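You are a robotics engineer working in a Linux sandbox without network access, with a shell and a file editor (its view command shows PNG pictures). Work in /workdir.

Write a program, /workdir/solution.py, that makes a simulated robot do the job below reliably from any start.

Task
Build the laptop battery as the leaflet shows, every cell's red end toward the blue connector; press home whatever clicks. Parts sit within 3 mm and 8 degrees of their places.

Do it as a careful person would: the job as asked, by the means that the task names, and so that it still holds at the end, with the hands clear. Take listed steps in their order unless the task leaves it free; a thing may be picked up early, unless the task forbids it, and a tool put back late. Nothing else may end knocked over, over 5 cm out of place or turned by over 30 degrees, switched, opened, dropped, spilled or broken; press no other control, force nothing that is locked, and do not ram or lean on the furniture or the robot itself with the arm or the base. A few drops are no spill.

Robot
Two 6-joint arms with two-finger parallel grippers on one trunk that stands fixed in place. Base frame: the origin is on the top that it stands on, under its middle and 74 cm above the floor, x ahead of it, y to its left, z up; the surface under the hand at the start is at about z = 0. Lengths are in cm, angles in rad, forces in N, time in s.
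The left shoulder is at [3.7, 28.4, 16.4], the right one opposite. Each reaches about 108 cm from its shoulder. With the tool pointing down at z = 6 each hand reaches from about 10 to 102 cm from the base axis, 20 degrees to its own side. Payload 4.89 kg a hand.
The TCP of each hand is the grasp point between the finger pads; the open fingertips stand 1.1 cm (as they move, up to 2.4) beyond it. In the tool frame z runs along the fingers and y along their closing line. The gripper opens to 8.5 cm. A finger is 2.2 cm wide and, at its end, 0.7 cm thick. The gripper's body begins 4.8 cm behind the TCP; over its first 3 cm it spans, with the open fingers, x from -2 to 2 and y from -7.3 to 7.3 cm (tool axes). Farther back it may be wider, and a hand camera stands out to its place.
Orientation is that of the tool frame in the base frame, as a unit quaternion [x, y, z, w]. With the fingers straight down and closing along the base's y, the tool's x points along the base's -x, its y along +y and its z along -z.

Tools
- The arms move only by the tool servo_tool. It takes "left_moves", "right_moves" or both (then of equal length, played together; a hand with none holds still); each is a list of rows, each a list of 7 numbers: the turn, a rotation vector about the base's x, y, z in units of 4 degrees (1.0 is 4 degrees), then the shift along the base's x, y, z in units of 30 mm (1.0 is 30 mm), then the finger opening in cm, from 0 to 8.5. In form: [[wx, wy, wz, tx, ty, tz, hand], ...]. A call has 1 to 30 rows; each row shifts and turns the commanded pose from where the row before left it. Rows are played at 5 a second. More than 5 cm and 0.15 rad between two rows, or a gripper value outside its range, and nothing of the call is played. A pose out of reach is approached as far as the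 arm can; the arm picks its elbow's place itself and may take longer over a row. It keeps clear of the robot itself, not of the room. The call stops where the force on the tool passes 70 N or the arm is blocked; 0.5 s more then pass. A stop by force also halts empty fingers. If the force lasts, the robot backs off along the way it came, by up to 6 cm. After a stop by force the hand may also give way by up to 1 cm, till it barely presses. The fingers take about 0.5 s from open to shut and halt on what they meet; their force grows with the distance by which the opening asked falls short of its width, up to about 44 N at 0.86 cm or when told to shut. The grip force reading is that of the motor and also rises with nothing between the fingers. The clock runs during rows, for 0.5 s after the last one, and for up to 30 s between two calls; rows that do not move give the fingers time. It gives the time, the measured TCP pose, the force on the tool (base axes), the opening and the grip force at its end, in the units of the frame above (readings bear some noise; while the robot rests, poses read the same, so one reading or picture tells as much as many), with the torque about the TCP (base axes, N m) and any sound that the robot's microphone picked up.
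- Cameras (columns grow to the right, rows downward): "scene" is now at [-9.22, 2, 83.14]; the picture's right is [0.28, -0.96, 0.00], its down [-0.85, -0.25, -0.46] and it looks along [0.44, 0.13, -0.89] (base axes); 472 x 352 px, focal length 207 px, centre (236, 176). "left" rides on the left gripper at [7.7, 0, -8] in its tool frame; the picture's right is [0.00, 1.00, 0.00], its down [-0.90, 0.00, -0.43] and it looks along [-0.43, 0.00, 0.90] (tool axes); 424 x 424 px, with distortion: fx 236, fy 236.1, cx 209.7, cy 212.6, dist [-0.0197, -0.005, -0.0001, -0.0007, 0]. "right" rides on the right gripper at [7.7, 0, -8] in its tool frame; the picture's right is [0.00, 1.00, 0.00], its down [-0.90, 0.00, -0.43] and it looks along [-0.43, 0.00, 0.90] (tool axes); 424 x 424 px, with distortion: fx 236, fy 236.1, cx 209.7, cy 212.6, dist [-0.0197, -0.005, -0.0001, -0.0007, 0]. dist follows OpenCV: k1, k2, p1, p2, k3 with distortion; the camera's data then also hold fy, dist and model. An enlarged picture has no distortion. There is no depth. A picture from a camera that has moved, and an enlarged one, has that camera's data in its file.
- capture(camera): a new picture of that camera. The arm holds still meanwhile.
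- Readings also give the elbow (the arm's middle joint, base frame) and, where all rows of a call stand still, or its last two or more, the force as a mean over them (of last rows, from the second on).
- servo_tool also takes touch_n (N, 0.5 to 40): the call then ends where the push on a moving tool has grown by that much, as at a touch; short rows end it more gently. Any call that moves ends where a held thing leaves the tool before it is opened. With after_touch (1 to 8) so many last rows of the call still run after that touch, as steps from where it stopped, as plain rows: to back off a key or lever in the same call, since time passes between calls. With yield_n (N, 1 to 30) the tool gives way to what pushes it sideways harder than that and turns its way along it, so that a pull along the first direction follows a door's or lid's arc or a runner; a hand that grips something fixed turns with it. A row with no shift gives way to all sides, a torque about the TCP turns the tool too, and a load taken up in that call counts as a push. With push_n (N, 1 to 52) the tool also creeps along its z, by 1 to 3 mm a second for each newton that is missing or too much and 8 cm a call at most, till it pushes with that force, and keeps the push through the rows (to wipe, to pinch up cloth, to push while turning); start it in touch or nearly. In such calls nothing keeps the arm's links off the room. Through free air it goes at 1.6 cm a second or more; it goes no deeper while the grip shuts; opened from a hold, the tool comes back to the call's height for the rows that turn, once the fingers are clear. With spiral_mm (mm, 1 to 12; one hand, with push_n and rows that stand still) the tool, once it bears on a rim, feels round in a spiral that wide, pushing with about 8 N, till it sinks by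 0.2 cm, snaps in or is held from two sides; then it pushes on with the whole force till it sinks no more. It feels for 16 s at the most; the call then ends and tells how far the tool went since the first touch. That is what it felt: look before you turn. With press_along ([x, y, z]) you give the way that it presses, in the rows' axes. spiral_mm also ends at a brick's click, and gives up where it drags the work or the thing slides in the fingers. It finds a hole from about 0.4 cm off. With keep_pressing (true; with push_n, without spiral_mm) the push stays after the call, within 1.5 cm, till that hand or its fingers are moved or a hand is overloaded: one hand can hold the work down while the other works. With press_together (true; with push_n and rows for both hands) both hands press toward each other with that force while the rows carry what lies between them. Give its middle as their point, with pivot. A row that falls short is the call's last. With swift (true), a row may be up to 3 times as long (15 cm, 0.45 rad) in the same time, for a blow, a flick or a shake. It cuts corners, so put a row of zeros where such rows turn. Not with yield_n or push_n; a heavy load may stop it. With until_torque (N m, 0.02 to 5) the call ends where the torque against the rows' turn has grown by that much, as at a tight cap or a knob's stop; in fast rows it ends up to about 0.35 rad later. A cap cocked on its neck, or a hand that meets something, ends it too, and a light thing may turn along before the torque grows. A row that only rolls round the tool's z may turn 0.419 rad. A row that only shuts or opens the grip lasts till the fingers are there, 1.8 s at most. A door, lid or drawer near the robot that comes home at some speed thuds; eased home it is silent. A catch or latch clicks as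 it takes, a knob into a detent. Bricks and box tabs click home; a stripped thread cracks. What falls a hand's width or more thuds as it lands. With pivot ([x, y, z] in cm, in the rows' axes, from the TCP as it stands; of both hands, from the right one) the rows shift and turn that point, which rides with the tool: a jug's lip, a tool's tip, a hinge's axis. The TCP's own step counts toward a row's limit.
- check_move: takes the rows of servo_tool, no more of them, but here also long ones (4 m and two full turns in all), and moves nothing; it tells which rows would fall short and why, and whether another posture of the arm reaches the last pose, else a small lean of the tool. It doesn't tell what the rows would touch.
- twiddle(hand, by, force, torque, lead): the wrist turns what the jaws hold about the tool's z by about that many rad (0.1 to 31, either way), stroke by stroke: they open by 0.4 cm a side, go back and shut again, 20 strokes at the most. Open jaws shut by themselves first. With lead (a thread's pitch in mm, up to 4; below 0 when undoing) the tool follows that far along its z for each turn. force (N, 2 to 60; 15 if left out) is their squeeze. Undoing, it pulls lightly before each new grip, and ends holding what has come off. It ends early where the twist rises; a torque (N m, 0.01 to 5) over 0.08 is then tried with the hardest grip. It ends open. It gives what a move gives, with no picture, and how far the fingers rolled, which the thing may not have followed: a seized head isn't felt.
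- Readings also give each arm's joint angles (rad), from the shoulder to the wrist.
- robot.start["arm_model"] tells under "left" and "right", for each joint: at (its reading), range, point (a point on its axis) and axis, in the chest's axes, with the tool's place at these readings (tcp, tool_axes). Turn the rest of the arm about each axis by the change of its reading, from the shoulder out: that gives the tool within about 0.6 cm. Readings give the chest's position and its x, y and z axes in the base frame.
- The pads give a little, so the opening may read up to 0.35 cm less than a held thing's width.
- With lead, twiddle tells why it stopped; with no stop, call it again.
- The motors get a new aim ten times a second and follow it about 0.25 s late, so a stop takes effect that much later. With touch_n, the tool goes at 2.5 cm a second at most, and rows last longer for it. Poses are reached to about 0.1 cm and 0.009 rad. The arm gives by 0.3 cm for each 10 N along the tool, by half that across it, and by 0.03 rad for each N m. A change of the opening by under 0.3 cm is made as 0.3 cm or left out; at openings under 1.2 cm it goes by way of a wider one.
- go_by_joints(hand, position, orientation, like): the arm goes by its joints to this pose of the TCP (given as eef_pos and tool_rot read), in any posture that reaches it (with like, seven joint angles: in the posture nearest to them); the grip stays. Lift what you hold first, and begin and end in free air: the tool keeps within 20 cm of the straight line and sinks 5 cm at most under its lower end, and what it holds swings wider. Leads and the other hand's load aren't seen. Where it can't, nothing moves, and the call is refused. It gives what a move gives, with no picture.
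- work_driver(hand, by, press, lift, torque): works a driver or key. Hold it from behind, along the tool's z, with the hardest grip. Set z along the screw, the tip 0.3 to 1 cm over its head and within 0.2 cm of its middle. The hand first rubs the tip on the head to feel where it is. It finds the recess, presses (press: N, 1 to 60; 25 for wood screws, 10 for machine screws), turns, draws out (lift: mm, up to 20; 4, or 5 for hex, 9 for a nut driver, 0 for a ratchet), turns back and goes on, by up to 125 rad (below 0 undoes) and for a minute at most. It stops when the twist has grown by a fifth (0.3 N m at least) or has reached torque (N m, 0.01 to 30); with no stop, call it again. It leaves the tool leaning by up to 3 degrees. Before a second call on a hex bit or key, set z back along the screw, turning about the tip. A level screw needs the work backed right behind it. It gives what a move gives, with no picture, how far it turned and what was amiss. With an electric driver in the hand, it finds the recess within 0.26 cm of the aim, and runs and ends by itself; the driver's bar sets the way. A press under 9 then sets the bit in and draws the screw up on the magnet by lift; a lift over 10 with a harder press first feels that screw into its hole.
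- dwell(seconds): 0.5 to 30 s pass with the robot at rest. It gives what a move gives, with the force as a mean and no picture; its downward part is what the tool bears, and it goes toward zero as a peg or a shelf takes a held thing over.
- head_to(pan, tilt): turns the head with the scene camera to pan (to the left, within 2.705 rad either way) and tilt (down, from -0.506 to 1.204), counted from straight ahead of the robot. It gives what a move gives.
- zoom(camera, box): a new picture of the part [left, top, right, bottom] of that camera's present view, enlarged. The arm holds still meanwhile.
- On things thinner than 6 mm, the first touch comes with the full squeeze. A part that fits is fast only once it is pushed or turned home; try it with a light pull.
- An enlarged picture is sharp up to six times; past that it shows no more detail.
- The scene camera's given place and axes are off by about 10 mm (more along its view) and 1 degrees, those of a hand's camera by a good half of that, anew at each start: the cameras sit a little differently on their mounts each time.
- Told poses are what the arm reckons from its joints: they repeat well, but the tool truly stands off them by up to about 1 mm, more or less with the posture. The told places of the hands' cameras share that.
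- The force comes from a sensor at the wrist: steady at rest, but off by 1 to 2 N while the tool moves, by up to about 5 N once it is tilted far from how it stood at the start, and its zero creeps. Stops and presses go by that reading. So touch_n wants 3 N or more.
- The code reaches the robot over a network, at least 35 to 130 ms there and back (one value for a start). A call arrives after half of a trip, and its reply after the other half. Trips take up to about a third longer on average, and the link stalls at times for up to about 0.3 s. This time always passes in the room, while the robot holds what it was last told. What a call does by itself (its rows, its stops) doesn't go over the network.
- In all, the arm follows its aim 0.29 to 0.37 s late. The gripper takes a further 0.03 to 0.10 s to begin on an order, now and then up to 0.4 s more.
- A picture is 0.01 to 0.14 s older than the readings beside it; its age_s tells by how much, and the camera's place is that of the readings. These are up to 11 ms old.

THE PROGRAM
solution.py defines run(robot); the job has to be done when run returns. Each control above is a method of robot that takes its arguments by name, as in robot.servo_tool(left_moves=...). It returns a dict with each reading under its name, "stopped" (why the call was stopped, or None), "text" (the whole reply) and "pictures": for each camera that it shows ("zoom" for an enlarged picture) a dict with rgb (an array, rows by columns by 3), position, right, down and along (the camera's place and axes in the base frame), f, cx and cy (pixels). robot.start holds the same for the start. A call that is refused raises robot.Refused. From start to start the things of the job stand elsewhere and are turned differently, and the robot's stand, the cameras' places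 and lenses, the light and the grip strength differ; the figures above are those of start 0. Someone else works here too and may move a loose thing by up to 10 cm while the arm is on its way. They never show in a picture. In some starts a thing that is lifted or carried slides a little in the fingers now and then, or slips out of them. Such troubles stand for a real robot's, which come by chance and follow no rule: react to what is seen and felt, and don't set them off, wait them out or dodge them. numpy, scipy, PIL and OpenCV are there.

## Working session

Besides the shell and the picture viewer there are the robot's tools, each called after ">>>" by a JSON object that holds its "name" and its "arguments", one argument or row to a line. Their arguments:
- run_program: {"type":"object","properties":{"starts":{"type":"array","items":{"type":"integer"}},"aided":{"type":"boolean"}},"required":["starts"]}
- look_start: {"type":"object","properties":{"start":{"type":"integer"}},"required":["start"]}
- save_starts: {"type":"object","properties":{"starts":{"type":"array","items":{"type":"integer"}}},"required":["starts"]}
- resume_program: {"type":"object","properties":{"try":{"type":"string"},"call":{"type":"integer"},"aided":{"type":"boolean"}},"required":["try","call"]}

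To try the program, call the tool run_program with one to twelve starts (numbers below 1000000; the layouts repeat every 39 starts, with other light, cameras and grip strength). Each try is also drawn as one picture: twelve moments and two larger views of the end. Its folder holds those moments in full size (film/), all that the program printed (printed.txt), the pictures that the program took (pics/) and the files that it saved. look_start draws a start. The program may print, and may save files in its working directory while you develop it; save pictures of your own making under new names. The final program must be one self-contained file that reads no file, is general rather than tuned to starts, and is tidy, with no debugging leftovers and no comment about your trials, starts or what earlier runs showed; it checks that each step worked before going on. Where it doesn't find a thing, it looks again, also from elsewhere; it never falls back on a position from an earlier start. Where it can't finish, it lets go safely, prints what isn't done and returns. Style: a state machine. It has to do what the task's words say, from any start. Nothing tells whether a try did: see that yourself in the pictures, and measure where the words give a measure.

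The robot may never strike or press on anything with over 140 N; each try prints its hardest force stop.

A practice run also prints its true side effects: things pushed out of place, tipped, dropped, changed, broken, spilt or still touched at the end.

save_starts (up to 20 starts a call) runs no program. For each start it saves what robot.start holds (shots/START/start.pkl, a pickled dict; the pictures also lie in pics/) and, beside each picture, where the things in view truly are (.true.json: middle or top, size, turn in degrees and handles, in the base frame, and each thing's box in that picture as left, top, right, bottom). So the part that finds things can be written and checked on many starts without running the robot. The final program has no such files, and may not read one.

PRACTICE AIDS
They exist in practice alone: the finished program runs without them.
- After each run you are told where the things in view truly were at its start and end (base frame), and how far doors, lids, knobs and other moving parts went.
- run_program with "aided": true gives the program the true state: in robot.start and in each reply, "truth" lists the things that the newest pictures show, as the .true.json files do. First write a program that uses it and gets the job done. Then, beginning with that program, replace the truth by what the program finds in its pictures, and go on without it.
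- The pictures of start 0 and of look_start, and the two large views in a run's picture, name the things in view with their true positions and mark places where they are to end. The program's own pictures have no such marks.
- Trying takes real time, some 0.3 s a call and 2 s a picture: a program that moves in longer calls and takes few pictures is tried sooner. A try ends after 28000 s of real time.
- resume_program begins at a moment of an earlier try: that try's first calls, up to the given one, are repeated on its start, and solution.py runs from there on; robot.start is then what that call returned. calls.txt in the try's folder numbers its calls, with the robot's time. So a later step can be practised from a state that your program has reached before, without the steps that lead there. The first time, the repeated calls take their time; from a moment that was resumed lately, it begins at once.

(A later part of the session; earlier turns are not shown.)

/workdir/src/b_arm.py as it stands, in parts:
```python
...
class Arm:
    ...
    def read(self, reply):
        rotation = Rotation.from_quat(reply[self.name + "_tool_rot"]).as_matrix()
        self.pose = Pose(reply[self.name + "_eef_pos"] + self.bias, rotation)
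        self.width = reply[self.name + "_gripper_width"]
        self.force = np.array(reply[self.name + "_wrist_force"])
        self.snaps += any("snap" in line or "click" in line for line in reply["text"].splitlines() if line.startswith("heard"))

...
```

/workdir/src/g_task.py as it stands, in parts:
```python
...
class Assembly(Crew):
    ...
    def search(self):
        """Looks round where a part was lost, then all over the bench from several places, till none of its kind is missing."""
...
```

```bash
cd /workdir && cat src/f_bench.py
```

```text
# ---------------------------------------------------------------- what is known of the bench

class Bench:
    """The job board with all that stands on it and round it."""

    # The holders that stand on the job board, as (middle, size) in the shell's frame.
    HOLDERS = ([((u, -6.5, 0.4), (1.5, 1.0, 0.8)) for u in (17.5, 21.3, 25.1, 28.9)]
               + [((u, -8.0, 0.4), (0.9, 1.7, 0.8)) for u in (-4, 4)]
               + [((u, 1.7, 0.4), (1.2, 2.5, 0.8)) for u in (18.0, 23.2, 28.4)])
    # Flat stretches of the board where a part can be put down, in the same frame.
    CLEARINGS = ([(u, v) for u in (21, 25, 17.5, 29) for v in (8, 10.5)] + [(u, v) for u in (-19, -24, -29) for v in (9, 11)]
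                 + [(u, -10) for u in (11, -11, 0, 20)] + [(u, 9.5) for u in (0, 7, -7)])

    def __init__(self, shell):
        self.board = self.shell = shell
        self.sighted = False    # whether the shell has been measured since it was last touched
        self.places = leaflet_steps()
        self.parts, self.clutter, self.rejected = [], [], []
        self.misses = 0         # how often a part was not where it was expected
        self.leaflet = leaflet_pose(shell((2, 15.5, -1)), bearing(shell.R[:, 0]))
        self.leaflet_width = 64

    # where things are

    @property
    def top(self):
        return self.board.p[2]

    def over_board(self, p):
        return np.all(np.abs(self.board.local(p) - BOARD_MIDDLE)[:2] < BOARD_SIZE[:2] / 2)

    def over_shell(self, p, margin=0.0):
        return np.all(np.abs(self.shell.local(p))[:2] < SHELL_SIZE[:2] / 2 + margin)

    def ground(self, p):
        return self.top - (0 if self.over_board(p) else BOARD_SIZE[2])

    def settle(self, view, point, height):
        """The spot along the line of sight to point that lies height over the shell, the board or the table."""
        on_shell, on_board, on_table = (view.at_height(view.project(point), self.top + rise + height) for rise in (1, 0, -BOARD_SIZE[2]))
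        return on_shell if self.over_shell(on_shell) else on_board if self.over_board(on_board) else on_table

    def lay(self, kind, views, pose, support):
        """The pose made to rest flat on the board, the table or a holder, if the views bear that out as well."""
        flat = laid_flat(pose)
        if flat.degrees_from(pose) < (22 if kind is CLAMP else 13) and not self.over_shell(pose.p):
            for ground in (self.top, self.top - BOARD_SIZE[2], self.top + 0.8)[:3 if kind is CLAMP else 2]:
                rise = ground + kind.extent(lowest_axis(pose)) - pose.p[2]
                if abs(rise) < 0.35:
                    resting, backing = fit(LEVEL_CLAMP if kind is CLAMP else kind, flat.raised(rise), views, LEVEL, reach=0.3)
                    if backing > support - (0.25 if kind is CIRCUIT else 0.15):
                        return resting, backing
        return pose, support

    def follow(self, board):
        """Takes all that is on the job board along with it, if a jolt has moved it."""
        if board is not None and (board.cm_from(self.board) > 0.4 or board.degrees_from(self.board) > 1):
            jolt = board @ self.board.inverse()
            for part in self.parts:
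                part.pose = jolt @ part.pose if self.over_board(part.pose.p) else part.pose
            self.board = self.shell = board

    def seats(self, place):
        """The poses, alike to look at, in which a part fills the place."""
        return [self.shell @ place.seat @ spin(UP, twin) for twin in place.kind.twins]

    def place_of(self, part):
        """The open place that a part has got into, and its seat there; or (None, None)."""
        for place in self.places:
            if place.kind is part.kind and not place.filled:
                for seat in self.seats(place):
                    off = np.abs(seat.local(part.pose.p))
                    if np.all(off < (0.5, 0.35, part.kind.caught + 0.15)) and part.kind.turned_by(part.pose, seat) < 16:
                        return place, seat
        return None, None

    # what the arms keep clear of

    def floor(self):
        return [Solid(self.board @ Pose((0, 0, -6)), (300, 300, 10)), Solid(self.board @ Pose(BOARD_MIDDLE), BOARD_SIZE)]

    def leaflet_solids(self):
        sheet = vec(self.leaflet_width, LEAFLET_SIZE[1], 3)
        stand = flat_pose(self.leaflet.p, bearing(self.leaflet.R[:, 0]))
        return [Solid(self.leaflet @ Pose((0, sheet[1] / 2, -1.5)), sheet),
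                Solid(stand @ Pose((0, 10.5, 0)), (self.leaflet_width, 20, 1))]

    def fitted(self, kinds=LOOSE_KINDS, without=None):
        return [place.kind.solid(self.seats(place)[0]) for place in self.places
                if place.filled and place.kind in kinds and place is not without]

    def battery(self, without=None):
        return ([Solid(self.shell.raised(0.6), (*SHELL_SIZE[:2], 1.2))] + self.fitted(without=without)
                + [Solid(self.shell @ Pose((peg, MIDDLE_RIB, 1.2)), (0.6, 0.4, 2.5)) for peg in PEGS])

    def things(self, without=None):
        """All that stands on the floor, but for one part or one filled place."""
        brackets = [Solid(self.board @ Pose((u * 11.9, v * 2.6, 0.25)), (2.2, 2.2, 0.5)) for u, v in product((-1, 1), repeat=2)]
        holders = [Solid(self.board @ Pose(middle), size) for middle, size in self.HOLDERS]
        loose = [part.kind.solid(part.pose) for part in self.parts if part is not without]
        return self.leaflet_solids() + self.clutter + brackets + holders + self.battery(without) + loose

    def bears(self, part, pose):
        """Whether there is something for the part to lie on at that pose."""
        body = pose(part.kind.points)
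        return any(solid.distance(body).min() < 0.6 for solid in self.floor() + self.things(part))

    def hidden(self, eye, point):
        """Whether the leaflet stands between an eye and a point."""
        return self.leaflet_solids()[0].distance(np.linspace(eye, point, 60)).min() < 0

    # the loose parts

    def known(self, kind):
        return [part for part in self.parts if part.kind is kind]

    def wanted(self, kind):
        """How many parts of a kind are still to be found."""
        return sum(place.kind is kind and not place.filled for place in self.places) - len(self.known(kind))

    def neighbours(self, part):
        return [other for other in self.parts if other is not part and other.kind.solid(other.pose).distance(part.pose.p)[0] < 4]

    def accounted_for(self, kind, pose, but=None):
        """Whether something seen at pose is a thing that is known already, other than the part given."""
        lookalikes = {FUSE: (PLATE, CONNECTOR), CLAMP: (COVER,)}.get(kind, ())
        others = [part for part in self.parts if part is not but]
        known = self.fitted((kind, *lookalikes)) + [part.kind.solid(part.pose) for part in others if part.kind in lookalikes]
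        near = 1.4 if but is None else min(1.4, but.pose.cm_from(pose))
        return (any(solid.distance(pose.p)[0] < 0.3 for solid in known)
                or any(solid.distance(pose.p)[0] < -0.5 for solid in self.clutter)
                or any(part.kind is kind and part.pose.cm_from(pose) < near for part in others))

    def take_in(self, view, kinds=(COVER, *LOOSE_KINDS[:-1])):
        """Adds the loose parts and the cloth that a picture shows."""
        for _, area, outline in view.blobs(view.tint("orange") > 0.5, self.top + 1):
            middle, length, width, heading = rectangle(outline)
            if area > 25 and width > 3:
                self.clutter.append(Solid(flat_pose(middle, heading), (length + 1, width + 1, 9)))
        for kind in kinds:
            if all(place.filled for place in self.places if place.kind is kind):
                continue
            for pose in kind.spot(view, self):
                plain = view.inside(view.project(pose.p), 8) and not self.hidden(view.camera.p, pose.p)
                rejected = any(part.kind is kind and part.pose.cm_from(pose) < 1 for part in self.rejected)
                likely = self.wanted(kind) > 0 or not self.over_shell(pose.p, 1)
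                if plain and likely and not rejected and not self.accounted_for(kind, pose):
                    self.parts.append(Part(kind, pose))

    def update(self, part, pose):
        """Notes where a part has been recognised, and strikes off what was only another sighting of it."""
        part.pose, part.proven = pose, True
        self.parts = [other for other in self.parts if other is part or other.kind is not part.kind or other.pose.cm_from(pose) > 1]

    def note_neighbours(self, part, views):
        """Measures what lies round a part in close views of it."""
        self.take_in(views[0], (CELL, FUSE, CONNECTOR))
        for other in self.neighbours(part):
            if other.kind in (CELL, COVER, FUSE, CONNECTOR):
                kind = other.kind
                pose, support = kind.recognise(other, views, self) if isinstance(kind, Block) else kind.measure(other.pose, views)
                other.pose = pose if support > 0.5 else other.pose

    def strike_off(self, part):
        self.parts.remove(part)
        self.misses += 1
        if not part.proven:
            self.rejected.append(part)
```

```bash
cd /workdir && cat dev/trace.py && for s in 89 94; do echo == $s; grep -n "upper shell" runs/030_start$s/trace.txt | head -20; done; tail -90 runs/030_start89/trace.txt | cut -c1-220
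```

```text
import traceback, copy, sys, os
STATES='survey calibrate take_stock sound search choose examine clear_way nudge pick hand_over set_aside insert press check prop_up inspect straighten recover leave'.split()
LIMIT=[3000]; ASM=[None]; CALLS=[0]; T0=time.time()
KEY={'cell':'green battery','upper shell':'upper battery','lower shell':'lower battery'}
def _near(kind,p):
    T=[t for t in TRUTH[0] if KEY.get(kind.name,kind.name) in t['name']]
    return min(T,key=lambda t:np.linalg.norm(np.array(t['centre'])-p)) if T else None
def _truth(kind,p):
    t=_near(kind,p)
    return 'T%s y%d t%d'%(t['centre'],t.get('yaw'),t.get('tilt')) if t else ''
FITS=[]; DEPTH=[0]
_fit=fit
def fit(kind,start,views,spread,frame=np.eye(3),reach=0.5):
    pose,s=_fit(kind,start,views,spread,frame,reach)
    FITS.append(dict(state=TAG[0],kind=kind.name,start=(start.p,start.R),views=[v.index for v in views],spread=spread,frame=frame,reach=reach,pose=(pose.p,pose.R),support=s))
    if not DEPTH[0]:
        d=frame.T@(pose.p-start.p); w=np.degrees(frame.T@rotvec(pose.R@start.R.T))
        print('   #%d %s v%s sup %.2f %s y%.1f t%.1f d%s w%s %s'%(len(FITS)-1,kind.name[-9:],[v.index for v in views],s,pose.p,bearing(pose.R[:,0]),angle_between(pose.R[:,2],UP),d,w.round(1),_truth(kind,pose.p)))
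    return pose,s
def _quiet(cls,name,show):
    f=cls.__dict__[name]
    def g(self,*a,**k):
        DEPTH[0]+=1
        try: r=f(self,*a,**k)
        finally: DEPTH[0]-=1
        if not DEPTH[0]: show(self,r,a)
        return r
    setattr(cls,name,g)
def _showfit(word):
    return lambda s,r,a:print('   %s %s v%s #%d sup %.2f %s y%.1f t%.1f R2%s %s'%(word,s.name[-9:],[v.index for v in a[1]],len(FITS)-1,r[1],r[0].p,bearing(r[0].R[:,0]),angle_between(r[0].R[:,2],UP),r[0].R[2],_truth(s,r[0].p)))
_quiet(Kind,'recognise',_showfit('recognise'))
_quiet(StandingPlate,'measure',_showfit('standing'))
_quiet(Bench,'take_in',lambda s,r,a:print('   take_in v%d'%a[0].index,{k.name[-5:]:s.wanted(k) for k in LOOSE_KINDS if s.wanted(k)}))
_feel=Arm.feel
def feel(self,goal,*a,**k):
    r=_feel(self,goal,*a,**k); asm=ASM[0]
    gap=' in shell %s'%(asm.bench.shell@asm.place.seat).local(self.part_pose.p) if TAG[0]=='insert' and self.grip else ''
    if r or TAG[0]!='pick': print('   feel',a,'touch' if r else 'free','left',self.pose.p-goal.p,'F',self.force,'w',self.width,gap)
    return r
Arm.feel=feel
_mv=Arm.move
def mv(self,*stops,**k):
    try: return _mv(self,*stops,**k)
    except Trouble as t:
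        if 'fell short' in str(t): print('   SHORT goal',stops[-1].p,stops[-1].R[:,2],'pose',self.pose.p,'deg %.1f'%self.pose.degrees_from(stops[-1]),'elbow %.1f roll %d'%(self.elbow_room(self.pose),self.roll(self.pose)),'F',self.force)
        raise
Arm.move=mv
_push=Arm.push
def push(self,*a):
    z=self.pose.p[2]; n=self.snaps; _push(self,*a); print('   push snaps',self.snaps-n,'F',self.force,'dz %.2f'%(self.pose.p[2]-z))
Arm.push=push
_read=Arm.read
def read(self,reply):
    _read(self,reply); NOW[0]=reply.get('t',0)
    for l in reply['text'].split('\n'):
        if not l.startswith(('t:','left','right','chest','head','stops so far')) and 'as much as was asked' not in l: print('   !!',l[:200],'t=%.1f'%NOW[0],self.pose.p)
Arm.read=read
_mount=solve_mount
def solve_mount(arm,sightings,shell):
    r=_mount(arm,sightings,shell); print('   mount',arm.name,[len(c) for _,c in sightings],'rms %.3f'%r[1],r[0].p,'y%.2f'%bearing(r[0].R[:,0])); return r
_ms=measure_shell
def measure_shell(views,shell):
    r=_ms(views,shell); T=[t for t in TRUTH[0] if 'lower battery' in t['name']]
    FITS.append(dict(state=TAG[0],kind='lower shell',start=(shell.p,shell.R),views=[v.index for v in views],pose=(r.p,r.R) if r else None))
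    print('   shell v%d'%views[0].index,'%s y%.2f d%s'%(r.p,bearing(r.R[:,0]),shell.local(r.p)[:2]) if r else None,T[0]['centre'] if T else ''); return r
_plan=Crew.plan_grip
def plan_grip(self,*a):
    t=time.time(); g=_plan(self,*a)
    print('   plan',self.arm.name,'%s cost %.1f open %.2f roll %d z%s%s'%(g.purpose,g.cost,g.opening,self.arm.roll(g.tool),g.tool.R[:,2],' grounded'*bool(g.grounded)) if g else None,'%.1fs'%(time.time()-t)); return g
Crew.plan_grip=plan_grip
_hold=Crew.check_hold
def check_hold(self,*a):
    arm=self.arm; before=arm.part_pose; r=_hold(self,*a); t=_near(self.part.kind,before.p)
    if t: print('   HOLD %s truth-expected (tool axes) %s tilt %d; taken %s'%(self.part.kind.name[-9:],(np.array(t['centre'])-before.p)@arm.pose.R,t['tilt'],(arm.part_pose.p-before.p)@arm.pose.R))
    return r
Crew.check_hold=check_hold
_take=Crew.take
def take(self,grip):
    try: _take(self,grip)
    finally: print('   take w %.2f (%.2f)'%(self.arm.width,grip.width),'F',self.arm.force)
Crew.take=take
LAST={}
def verdict(asm):
    sh=[t for t in TRUTH[0] if 'lower battery' in t['name']]
    if not sh: return
    S=flat_pose(np.array(sh[0]['centre'])*(1,1,0)+(0,0,1),sh[0]['yaw'])
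    for i,pl in enumerate(asm.bench.places):
        t=_near(pl.kind,S(pl.seat.p))
        if t and np.linalg.norm(S.local(t['centre'])-pl.seat.p)<1.5:
            LAST[i]=(S.local(t['centre'])-pl.seat.p,wrap(t['yaw']-sh[0]['yaw'],360 if pl.kind.twins==(0,) else 180),t['tilt'])
_snap2=Arm.snap
def snap2(self,*a,**k):
    v=_snap2(self,*a,**k)
    if ASM[0].bench: verdict(ASM[0])
    return v
Arm.snap=snap2
def _state(name):
    f=getattr(Assembly,name)
    def g(self):
        TAG[0]=name
        if time.time()-T0>LIMIT[0]: raise KeyboardInterrupt
        if name not in('choose',): print('[%s] t=%.0f call=%d %s'%(name,NOW[0],CALLS[0],('%s %s'%(self.place.kind.name,self.place.seat.p[:2])) if self.place and name in('examine','search') else ''),flush=True)
        if name=='choose': checkpoint(self)
        try: r=f(self)
        except (Trouble,self.left.robot.Refused): raise
        except Exception:
            print('EXC '+traceback.format_exc()[-900:].replace('\n','\n   ')); raise
        if name=='take_stock':
            print('   leaflet',self.bench.leaflet.p,self.bench.leaflet_width,'clutter',[c.pose.p for c in self.bench.clutter],'offset',self.right.offset)
            print('   '+'; '.join('%s %s %d'%(p.kind.name[-5:],p.pose.p.round(1),bearing(p.pose.R[:,0])) for p in self.bench.parts))
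        if name=='press': print('   heights',np.array(self.heights),'snapped',self.snapped)
        return after(self,name,r)
    setattr(Assembly,name,g)
for n in STATES: _state(n)
def checkpoint(asm): pass
def after(asm,name,r): return r
START=int(os.getcwd().split('start')[-1]) if 'start' in os.getcwd() else -1
class Counted:
    def __init__(s,r): s._r=r
    def __getattr__(s,k):
        f=getattr(s._r,k)
        if k in('start','Refused'): return f
        def g(*a,**kw): CALLS[0]+=1; return f(*a,**kw)
        return g
def run(robot):
    out=open('trace.txt','w'); real=sys.stdout
    class Tee:
        def write(s,x): out.write(x); out.flush()
        def flush(s): pass
    sys.stdout=Tee()
    try:
        asm=ASM[0]=Assembly(Counted(robot)); asm.run()
    except BaseException: print(traceback.format_exc())
    bad=[]
    for i,(d,y,t) in sorted(LAST.items()):
        k=asm.bench.places[i].kind; print('   FINAL',i,k.name,d,y,t)
        if np.linalg.norm(d)>0.25 or abs(y)>6 or (t>6 and k is not CELL): bad.append('%d:%s%s y%d t%d'%(i,k.name[-5:],d.round(1),y,t))
    sys.stdout=real; out.close()
    save(fits=FITS)
    L=open('trace.txt').read().split('\n')
    notes=[l[:70] for l in L if l and not l.startswith(('[','   '))]
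    print('real %.0f s | %d seen, off: %s | %d notes:'%(time.time()-T0,len(LAST),bad,len(notes)),' | '.join(notes[-4:]))
_upr=Slab.uprightness
def uprightness(self,end,view):
    r=_upr(self,end,view); print('   upright v%d %.1f scale %d top way'%(view.index,r,view.scale(end.p)),end.R[:,1],'end',end.p); FITS.append(dict(state='upright',kind=self.name,views=[view.index],end=(end.p,end.R),merit=r)); return r
Slab.uprightness=uprightness
_cs=Crew.clear_spots
def clear_spots(self,grip):
    r=_cs(self,grip); print('   spots',len(r),'failures',self.part.failures); return r
Crew.clear_spots=clear_spots
_lr=Crew.low_route
def low_route(self,arm,goal,*a,**k):
    r=_lr(self,arm,goal,*a,**k)
    if r is None: print('   no low route to',goal.p,'clear start %.2f goal %.2f'%tuple(arm.clearance(p,arm.grip.width,self.solids(arm),arm.load) for p in (arm.aim,goal)))
    return r
Crew.low_route=low_route
_ti=Bench.take_in
def take_in(self,view,*a):
    n=list(self.parts); r=_ti(self,view,*a)
    if TAG[0] not in('take_stock',):
        for p in self.parts:
            if p not in n: print('   NEW v%d'%view.index,p.kind.name,p.pose.p,_truth(p.kind,p.pose.p))
    return r
Bench.take_in=take_in
_trim=Arm.trim
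def trim(self,c): print('   trim',self.name,c); _trim(self,c)
Arm.trim=trim
_follow=Bench.follow
def follow(self,b):
    old=self.board; _follow(self,b)
    if b is None: print('   board not seen')
    elif self.board is not old: print('board moved',old.p,b.p,bearing(b.R[:,0]))
Bench.follow=follow
== 89
385:[examine] t=1216 call=1002 upper shell [0. 0.]
420:insert: the upper shell does not go in
427:[examine] t=1436 call=1159 upper shell [0. 0.]
== 94
385:[examine] t=1135 call=903 upper shell [0. 0.]
420:insert: the upper shell does not go in
427:[examine] t=1368 call=1068 upper shell [0. 0.]
   feel (5,) touch left [-0.05 -0.03  0.7 ] F [-0.4  0.2  0.9] w 0.0 
   heights [-0.] snapped True
[check] t=1208 call=988 
[inspect] t=1208 call=988 
   shell v161 [29.83 10.6   1.02] y-89.96 d[0.01 0.01] [29.8, 10.6, 2.2]
   standing act plate v[163] #357 sup 0.74 [29.54 21.76  2.11] y-89.9 t0.3 R2[-0.  0.  1.] T[29.5, 21.7, 2.1] y-90 t0
[inspect] t=1214 call=999 
   standing act plate v[164] #366 sup 0.82 [29.58  1.24  2.11] y-91.2 t1.7 R2[-0.03 -0.    1.  ] T[29.5, 1.2, 2.1] y-91 t0
[examine] t=1216 call=1002 upper shell [0. 0.]
   recognise per shell v[165, 166] #368 sup 0.74 [39.55 10.7   1.86] y-90.1 t0.0 R2[0. 0. 1.] 
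   take_in v165 {}
   plan right fit cost 0.0 open 7.00 roll 44 z[ 0. -0. -1.] 0.8s
[pick] t=1221 call=1009 
   #369 per shell v[167] sup 0.82 [39.55 10.73  1.86] y-90.0 t0.0 d[ 0.    0.03 -0.  ] w[-0. -0.  0.] 
   take w 5.61 (5.60) F [-1.7  0.1  4.1]
[insert] t=1234 call=1016 
   #370 per shell v[168] sup 0.92 [29.88 10.6   5.95] y-90.1 t0.1 d[-0.01 -0.01  0.05] w[ 0.  -0.2 -0.2] T[29.9, 10.4, 5.9] y-90 t0
   #371 per shell v[168] sup 0.96 [29.88 10.61  5.91] y-90.0 t0.1 d[-0.02 -0.01  0.1 ] w[ 0.  -0.4 -0.3] T[29.9, 10.4, 5.9] y-90 t0
   HOLD per shell truth-expected (tool axes) [ 0.16 -0.02  0.09] tilt 0; taken [-0.03  0.01 -0.01]
   feel (8,) touch left [0.08 0.08 1.42] F [-0.4 -0.1  1.6] w 5.61  in shell [-0.07  0.07  1.  ]
   feel (8,) touch left [0.09 0.01 1.5 ] F [-0.1 -0.2  1.4] w 5.61  in shell [-0.01  0.02  1.08]
   feel (8,) touch left [0.04 0.06 1.42] F [0.1 0.2 1.9] w 5.61  in shell [-0.05  0.11  1.  ]
   feel (8,) touch left [0.05 0.   1.44] F [-0.1  0.1  2.2] w 5.61  in shell [-0.11  0.05  1.02]
   feel (8,) touch left [-0.03 -0.04  0.77] F [-0.3  0.   1.3] w 5.61  in shell [ 0.14 -0.03  0.35]
   feel (8,) touch left [-0.    0.03  1.54] F [-0.6  0.1  1.2] w 5.61  in shell [ 0.1  -0.07  1.12]
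   feel (8,) touch left [0.06 0.07 1.43] F [-0.5  0.1  1.6] w 5.61  in shell [0.06 0.13 1.01]
   feel (8,) touch left [-0.01  0.04  1.24] F [-0.6  0.   1.8] w 5.61  in shell [ 0.21 -0.02  0.82]
   feel (8,) touch left [-0.   -0.01  0.8 ] F [-0.1 -0.2  2. ] w 5.61  in shell [ 0.23 -0.08  0.38]
   feel (8,) touch left [0.07 0.05 1.44] F [0.3 0.2 2. ] w 5.61  in shell [0.19 0.15 1.02]
   feel (8,) touch left [0.01 0.   1.39] F [-0.4  0.1  2.7] w 5.61  in shell [0.12 0.   0.97]
   feel (8,) touch left [-0.01  0.11  1.35] F [-0.4 -0.1  2.4] w 5.61  in shell [-0.01 -0.01  0.93]
   feel (8,) touch left [0.11 0.   1.51] F [-0.3  0.6  0.7] w 5.61  in shell [ 0.12 -0.03  1.09]
   feel (8,) touch left [0.01 0.12 1.41] F [-0.3 -0.2  1.6] w 5.61  in shell [0.   0.16 0.99]
   feel (8,) touch left [0.05 0.   1.26] F [-0.4 -0.1  2.9] w 5.61  in shell [ 0.14 -0.03  0.84]
   feel (8,) touch left [0.01 0.11 1.03] F [0.6 0.3 1.8] w 5.61  in shell [-0.04 -0.06  0.61]
   feel (8,) touch left [0.05 0.02 1.45] F [0. 0. 2.] w 5.61  in shell [0.11 0.13 1.03]
   feel (8,) touch left [-0.02  0.    1.45] F [0.  0.  2.1] w 5.61  in shell [0.12 0.05 1.03]
   feel (8,) touch left [ 0.02 -0.05  1.45] F [-0.3  0.3  2.7] w 5.61  in shell [0.05 0.03 1.03]
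   feel (8,) touch left [-0.   -0.09  1.25] F [-0.5  0.   3.2] w 5.61  in shell [ 0.12 -0.    0.83]
   feel (8,) touch left [0.01 0.   1.2 ] F [-0.2 -0.1  2.1] w 5.61  in shell [ 0.26 -0.01  0.78]
   feel (8,) touch left [-0.03  0.06  1.38] F [-0.1  0.1  1.9] w 5.61  in shell [ 0.17 -0.05  0.96]
   feel (8,) touch left [-0.    0.05  1.03] F [-0.3  0.2  1. ] w 5.61  in shell [0.34 0.01 0.61]
   feel (8,) touch left [0.02 0.05 1.31] F [-0.5 -0.3  2.1] w 5.61  in shell [0.08 0.01 0.89]
insert: the upper shell does not go in
[recover] t=1422 call=1149 
   feel (20,) free left [-0.09 -0.02 -0.01] F [-0.4  0.  -0.7] w 5.61 
[set_aside] t=1425 call=1151 
   spots 14 failures 1
   take_in v169 {}
   feel (4,) touch left [-0.08 -0.    0.67] F [-0.2  0.6  1. ] w 5.61 
[examine] t=1436 call=1159 upper shell [0. 0.]
   shell v170 [29.81 10.61  1.02] y-90.03 d[-0.01 -0.02] [29.8, 10.6, 2.2]
   recognise per shell v[172, 173] #374 sup 0.77 [39.27  3.45  1.87] y-90.1 t0.0 R2[0. 0. 1.] T[39.2, 3.3, 1.8] y-90 t0
   take_in v172 {}
   plan right fit cost 0.0 open 7.00 roll 49 z[ 0. -0. -1.] 0.8s
[pick] t=1446 call=1172 
   #375 per shell v[174] sup 0.80 [39.27  3.48  1.87] y-90.1 t0.0 d[-0.    0.03 -0.  ] w[-0. -0. -0.] 
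   take w 5.61 (5.60) F [-1.4 -1.4  4. ]
[insert] t=1459 call=1179 
   #376 per shell v[175] sup 0.95 [29.83 10.64  5.81] y-90.3 t0.1 d[-0.05 -0.01  0.02] w[ 0.  -0.3 -0.1] T[29.8, 10.4, 5.8] y-90 t0
   #377 per shell v[175] sup 0.96 [29.83 10.65  5.79] y-90.2 t0.2 d[-0.05 -0.01  0.04] w[ 0.  -0.4 -0.1] T[29.8, 10.4, 5.8] y-90 t0
   HOLD per shell truth-expected (tool axes) [ 0.21 -0.02  0.08] tilt 0; taken [ 0.01 -0.04  0.05]
   feel (8,) touch left [0.01 0.04 0.51] F [-1.  -0.4  1.6] w 5.61  in shell [-0.04  0.    0.09]
[press] t=1476 call=1192 
   feel (5,) touch left [-0.03 -0.08  0.78] F [-0.9 -0.2  1.8] w 0.0 
   !! heard: snap t=1485.7 [29.78 10.59  5.98]
   push snaps 1 F [-5.3 -5.  31.6] dz -0.19
   feel (5,) touch left [0.03 0.03 0.66] F [-0.4  0.   1.2] w 0.0 
   feel (5,) touch left [-0.01 -0.04  0.67] F [-0.4  0.6  1.5] w 0.0 
   feel (5,) touch left [-0.02  0.05  0.66] F [-0.6  0.   1.3] w 0.0 
   heights [-0.04 -0.03 -0.04] snapped True
[check] t=1504 call=1212 
[leave] t=1504 call=1212 
The battery is built.
   FINAL 0 contact plate [-0.03  0.05  0.  ] 0.0 0
   FINAL 1 contact plate [0.01 0.05 0.  ] -1.0 0
   FINAL 2 contact plate [ 0.05 -0.05  0.  ] 0.0 0
   FINAL 3 contact plate [ 0.1  -0.05  0.  ] 0.0 0
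   FINAL 4 cell [ 0.04 -0.05  0.  ] 0.0 21
   FINAL 5 cell [0.08 0.05 0.  ] 0.0 0
   FINAL 6 cell [ 0.03 -0.05  0.  ] 0.0 21
   FINAL 7 cell [-0.05 -0.05  0.  ] 0.0 45
   FINAL 8 cell [-0.02 -0.05  0.  ] 0.0 0
   FINAL 9 cell [-0.08 -0.05  0.  ] 0.0 0
   FINAL 10 thermal fuse [ 0.02 -0.01  0.  ] 0.0 0
   FINAL 11 connector [ 0.02 -0.04  0.  ] 0.0 0
   FINAL 12 protection board [-0.01 -0.06 -0.05] 0.0 0
   FINAL 13 cell clamp [-0.02  0.05 -0.03] 0.0 0
   FINAL 14 cell clamp [ 0.01  0.05 -0.03] 0.0 0
   FINAL 15 cell clamp [ 0.05 -0.05 -0.03] 0.0 0
```

```bash
cd /workdir && for d in runs/028_* runs/029_* runs/030_*; do python3 - $d <<'E'
import sys,re
d=sys.argv[1]
try: L=open(d+'/trace.txt').read().split('\n')
except: sys.exit()
idx=[i for i,l in enumerate(L) if 'HOLD per shell' in l]
for i in idx:
    f=[]
    for l in L[i+1:]:
        if not l.startswith('   feel'): break
        f.append(re.search(r'in shell \[(.*)\]',l).group(1).split())
    sh=[l for l in L[:i] if l.startswith('   shell v')][-1]
    print(d[5:],re.search(r'axes\) (\[.*?\])',L[i]).group(1),len(f),' '.join('(%s,%s|%s)'%tuple(x) for x in f[:7]))
E
done; grep -n "SLOTS\|MIDDLE_RIB\|ROWS\|BAYS\|SHELL_SIZE" src/d_shell.py | head
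```

```text
029_start39 [ 0.16 -0.09  0.09] 1 (-0.05,0.04|0.2)
029_start40 [ 0.05 -0.1   0.05] 4 (-0.02,0.02|0.9) (-0.01,0.|0.97) (0.,0.03|0.9) (-0.07,-0.|0.12)
029_start41 [ 0.18 -0.05  0.08] 2 (-0.1,-0.02|0.98) (-0.02,-0.06|0.12)
029_start43 [0.1  0.03 0.11] 1 (-0.04,0.03|0.2)
029_start46 [0.08 0.01 0.1 ] 4 (-0.05,0.03|1.01) (-0.02,-0.07|1.1) (-0.05,0.08|0.98) (-0.11,-0.|0.12)
029_start48 [0.04 0.01 0.04] 1 (0.01,0.01|0.14)
029_start49 [-0.03 -0.02  0.09] 1 (0.01,0.06|0.15)
029_start51 [0.55 0.03 0.02] 5 (-0.04,0.04|1.02) (-0.02,-0.|1.08) (-0.07,0.14|1.05) (-0.25,0.05|1.01) (0.12,-0.09|0.17)
029_start54 [ 0.13 -0.06  0.11] 1 (-0.03,0.03|0.18)
029_start56 [ 0.09 -0.07  0.07] 1 (-0.07,-0.03|0.11)
029_start57 [0.11 0.   0.04] 1 (-0.07,0.03|0.13)
030_start42 [0.19 0.   0.12] 1 (-0.1,0.05|0.01)
030_start49 [-0.03 -0.03  0.14] 2 (-0.06,0.05|0.89) (0.,-0.04|0.13)
030_start57 [ 0.11 -0.02  0.08] 1 (-0.08,0.02|0.14)
030_start78 [ 0.04 -0.13  0.05] 1 (-0.02,0.|0.08)
030_start83 [0.11 0.08 0.09] 8 (0.04,-0.01|0.9) (0.01,-0.02|0.94) (0.05,0.04|0.96) (-0.12,-0.04|0.52) (-0.08,-0.03|0.48) (-0.28,0.13|0.98) (-0.2,0.01|0.48)
030_start84 [-0.    0.03  0.11] 5 (-0.02,0.03|0.92) (-0.02,-0.08|1.03) (-0.03,0.16|0.98) (-0.15,0.06|0.96) (0.04,-0.05|0.14)
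030_start86 [ 0.01 -0.01 -0.07] 1 (-0.05,0.02|0.1)
030_start89 [ 0.16 -0.02  0.09] 24 (-0.07,0.07|1.) (-0.01,0.02|1.08) (-0.05,0.11|1.) (-0.11,0.05|1.02) (0.14,-0.03|0.35) (0.1,-0.07|1.12) (0.06,0.13|1.01)
030_start89 [ 0.21 -0.02  0.08] 1 (-0.04,0.|0.09)
030_start91 [ 0.1  -0.13  0.07] 11 (-0.04,-0.01|1.08) (-0.06,0.|1.09) (-0.13,0.07|0.94) (-0.09,0.17|0.97) (-0.15,0.11|0.69) (-0.1,0.11|1.06) (-0.14,0.18|1.02)
030_start94 [ 0.17 -0.02  0.05] 24 (-0.04,0.02|1.39) (-0.09,-0.05|0.56) (-0.07,-0.07|1.4) (-0.12,-0.05|1.42) (0.03,-0.07|0.52) (-0.09,-0.11|1.26) (-0.19,0.02|1.36)
030_start94 [-0.01 -0.02  0.42] 2 (-0.09,0.05|0.91) (-0.05,-0.05|0.09)
030_start97 [ 0.   -0.05  0.05] 1 (-0.05,0.01|0.18)
7:SHELL_SIZE = vec(24.18, 5.6, 1.0)
9:MIDDLE_RIB = -0.25
10:ROWS = (0.85, -1.35)
11:SLOTS = (-11.175, -4.315, 2.545, 9.405)
12:BAYS = (-7.745, -0.885, 5.975)
14:CROSSES = np.array([(bay + 2.64, row, FLOOR) for bay in BAYS for row in ROWS])
15:ROUND_ENDS = np.array([(end * u, row, 0.5) for end in (-1, 1) for u in (9.5, 10.5, 11.5, 13.3, 14.1, 15) for row in ROWS])
25:        scale = np.linalg.norm(b - a) / (BAYS[1] - BAYS[0])
33:        beyond = np.sign(np.abs(ROUND_ENDS[:, 0]) - SHELL_SIZE[0] / 2)
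108:    length, width, top = SHELL_SIZE * (0.5, 0.5, 1)
```

```bash
cd /workdir && python3 - <<'E'
import sys,re,glob
for d in sorted(glob.glob('runs/02[3-9]_*')+glob.glob('runs/030_*')):
    try: L=open(d+'/trace.txt').read().split('\n')
    except: continue
    for i,l in enumerate(L):
        m=re.match(r'   HOLD (.{9})',l)
        if not m or m.group(1).strip() not in ('rmal fuse','connector','ell clamp','per shell'): continue
        f=[]
        for l in L[i+1:]:
            if l.startswith('   !!'): f.append('snap' if 'snap' in l else '!'); continue
            if not l.startswith('   feel'): break
            f.append(re.search(r'in shell \[(.*)\]',l).group(1).split()[2])
        if len(f)>2: print(d[5:],m.group(1),' '.join(f),'|',l[:50])
E
```

```text
024_start9 ell clamp 0.35 0.37 0.65 0.33 0.65 0.66 0.34 0.31 0.3 0.33 0.3 0.64 0.64 0.63 0.64 0.32 0.31 0.32 0.65 0.31 0.3 0.38 0.3 ! | insert: the part slipped out of the fingers
024_start9 ell clamp 0.35 0.36 0.33 0.34 0.32 0.57 0.54 0.33 0.54 0.32 0.33 0.58 0.52 0.29 0.3 0.59 0.6 0.28 | [press] t=1782 call=1411 
025_start41 connector 0.35 0.44 0.44 0.32 0.44 0.05 | [press] t=1180 call=935 
025_start44 ell clamp 0.3 0.33 0.52 0.3 0.32 0.31 0.48 0.32 0.33 snap ! | insert: the part slipped out of the fingers
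025_start44 per shell 0.93 0.99 0.99 0.2 | [press] t=1889 call=1608 
025_start50 per shell 1.01 1.11 1.05 0.2 | [press] t=2154 call=1919 
027_start45 per shell 0.94 1.01 0.97 0.97 0.91 0.1 | [press] t=1153 call=876 
027_start49 connector 0.32 0.36 0.34 0.41 0.1 | [press] t=806 call=687 
027_start53 per shell 0.91 1. 0.99 0.93 0.92 0.15 | [press] t=1257 call=988 
027_start54 per shell 1.06 1.09 1.02 0.58 0.22 | [press] t=1252 call=1026 
027_start55 per shell 0.97 1.04 0.94 0.96 0.53 1.16 0.97 0.86 0.16 | [press] t=1196 call=906 
027_start57 connector 0.36 0.41 0.51 0.47 0.44 0.44 0.52 0.13 | [press] t=952 call=763 
027_start57 per shell 1.01 1.07 0.99 0.58 0.35 0.22 0.81 0.19 | [press] t=1469 call=1193 
027_start80 per shell 1.06 1.1 1.03 0.16 | [press] t=1433 call=1228 
027_start89 connector 0.41 0.41 0.49 0.47 0.48 0.12 | [press] t=1596 call=1320 
029_start40 per shell 0.9 0.97 0.9 0.12 | [press] t=1151 call=940 
029_start46 per shell 1.01 1.1 0.98 0.12 | [press] t=1017 call=846 
029_start51 per shell 1.02 1.08 1.05 1.01 0.17 | [press] t=1084 call=923 
030_start83 per shell 0.9 0.94 0.96 0.52 0.48 0.98 0.48 0.29 | [press] t=1113 call=917 
030_start84 per shell 0.92 1.03 0.98 0.96 0.14 | [press] t=1242 call=927 
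030_start89 connector 0.44 0.46 0.53 0.49 0.48 0.44 0.54 0.55 0.54 0.56 0.5 0.18 | [press] t=989 call=797 
030_start89 per shell 1. 1.08 1. 1.02 0.35 1.12 1.01 0.82 0.38 1.02 0.97 0.93 1.09 0.99 0.84 0.61 1.03 1.03 1.03 0.83 0.78 0.96 0.61 0.89 | insert: the upper shell does not go in
030_start91 per shell 1.08 1.09 0.94 0.97 0.69 1.06 1.02 0.75 1.03 0.75 0.15 | [press] t=1425 call=1044 
030_start94 per shell 1.39 0.56 1.4 1.42 0.52 1.26 1.36 0.59 1.43 1.39 1.34 1.38 1.39 1.3 0.51 1.42 1.39 0.95 1.31 0.54 0.47 0.48 1.38 0.69 | insert: the upper shell does not go in
030_start97 ell clamp 0.43 0.42 0.25 | [press] t=894 call=712 
```

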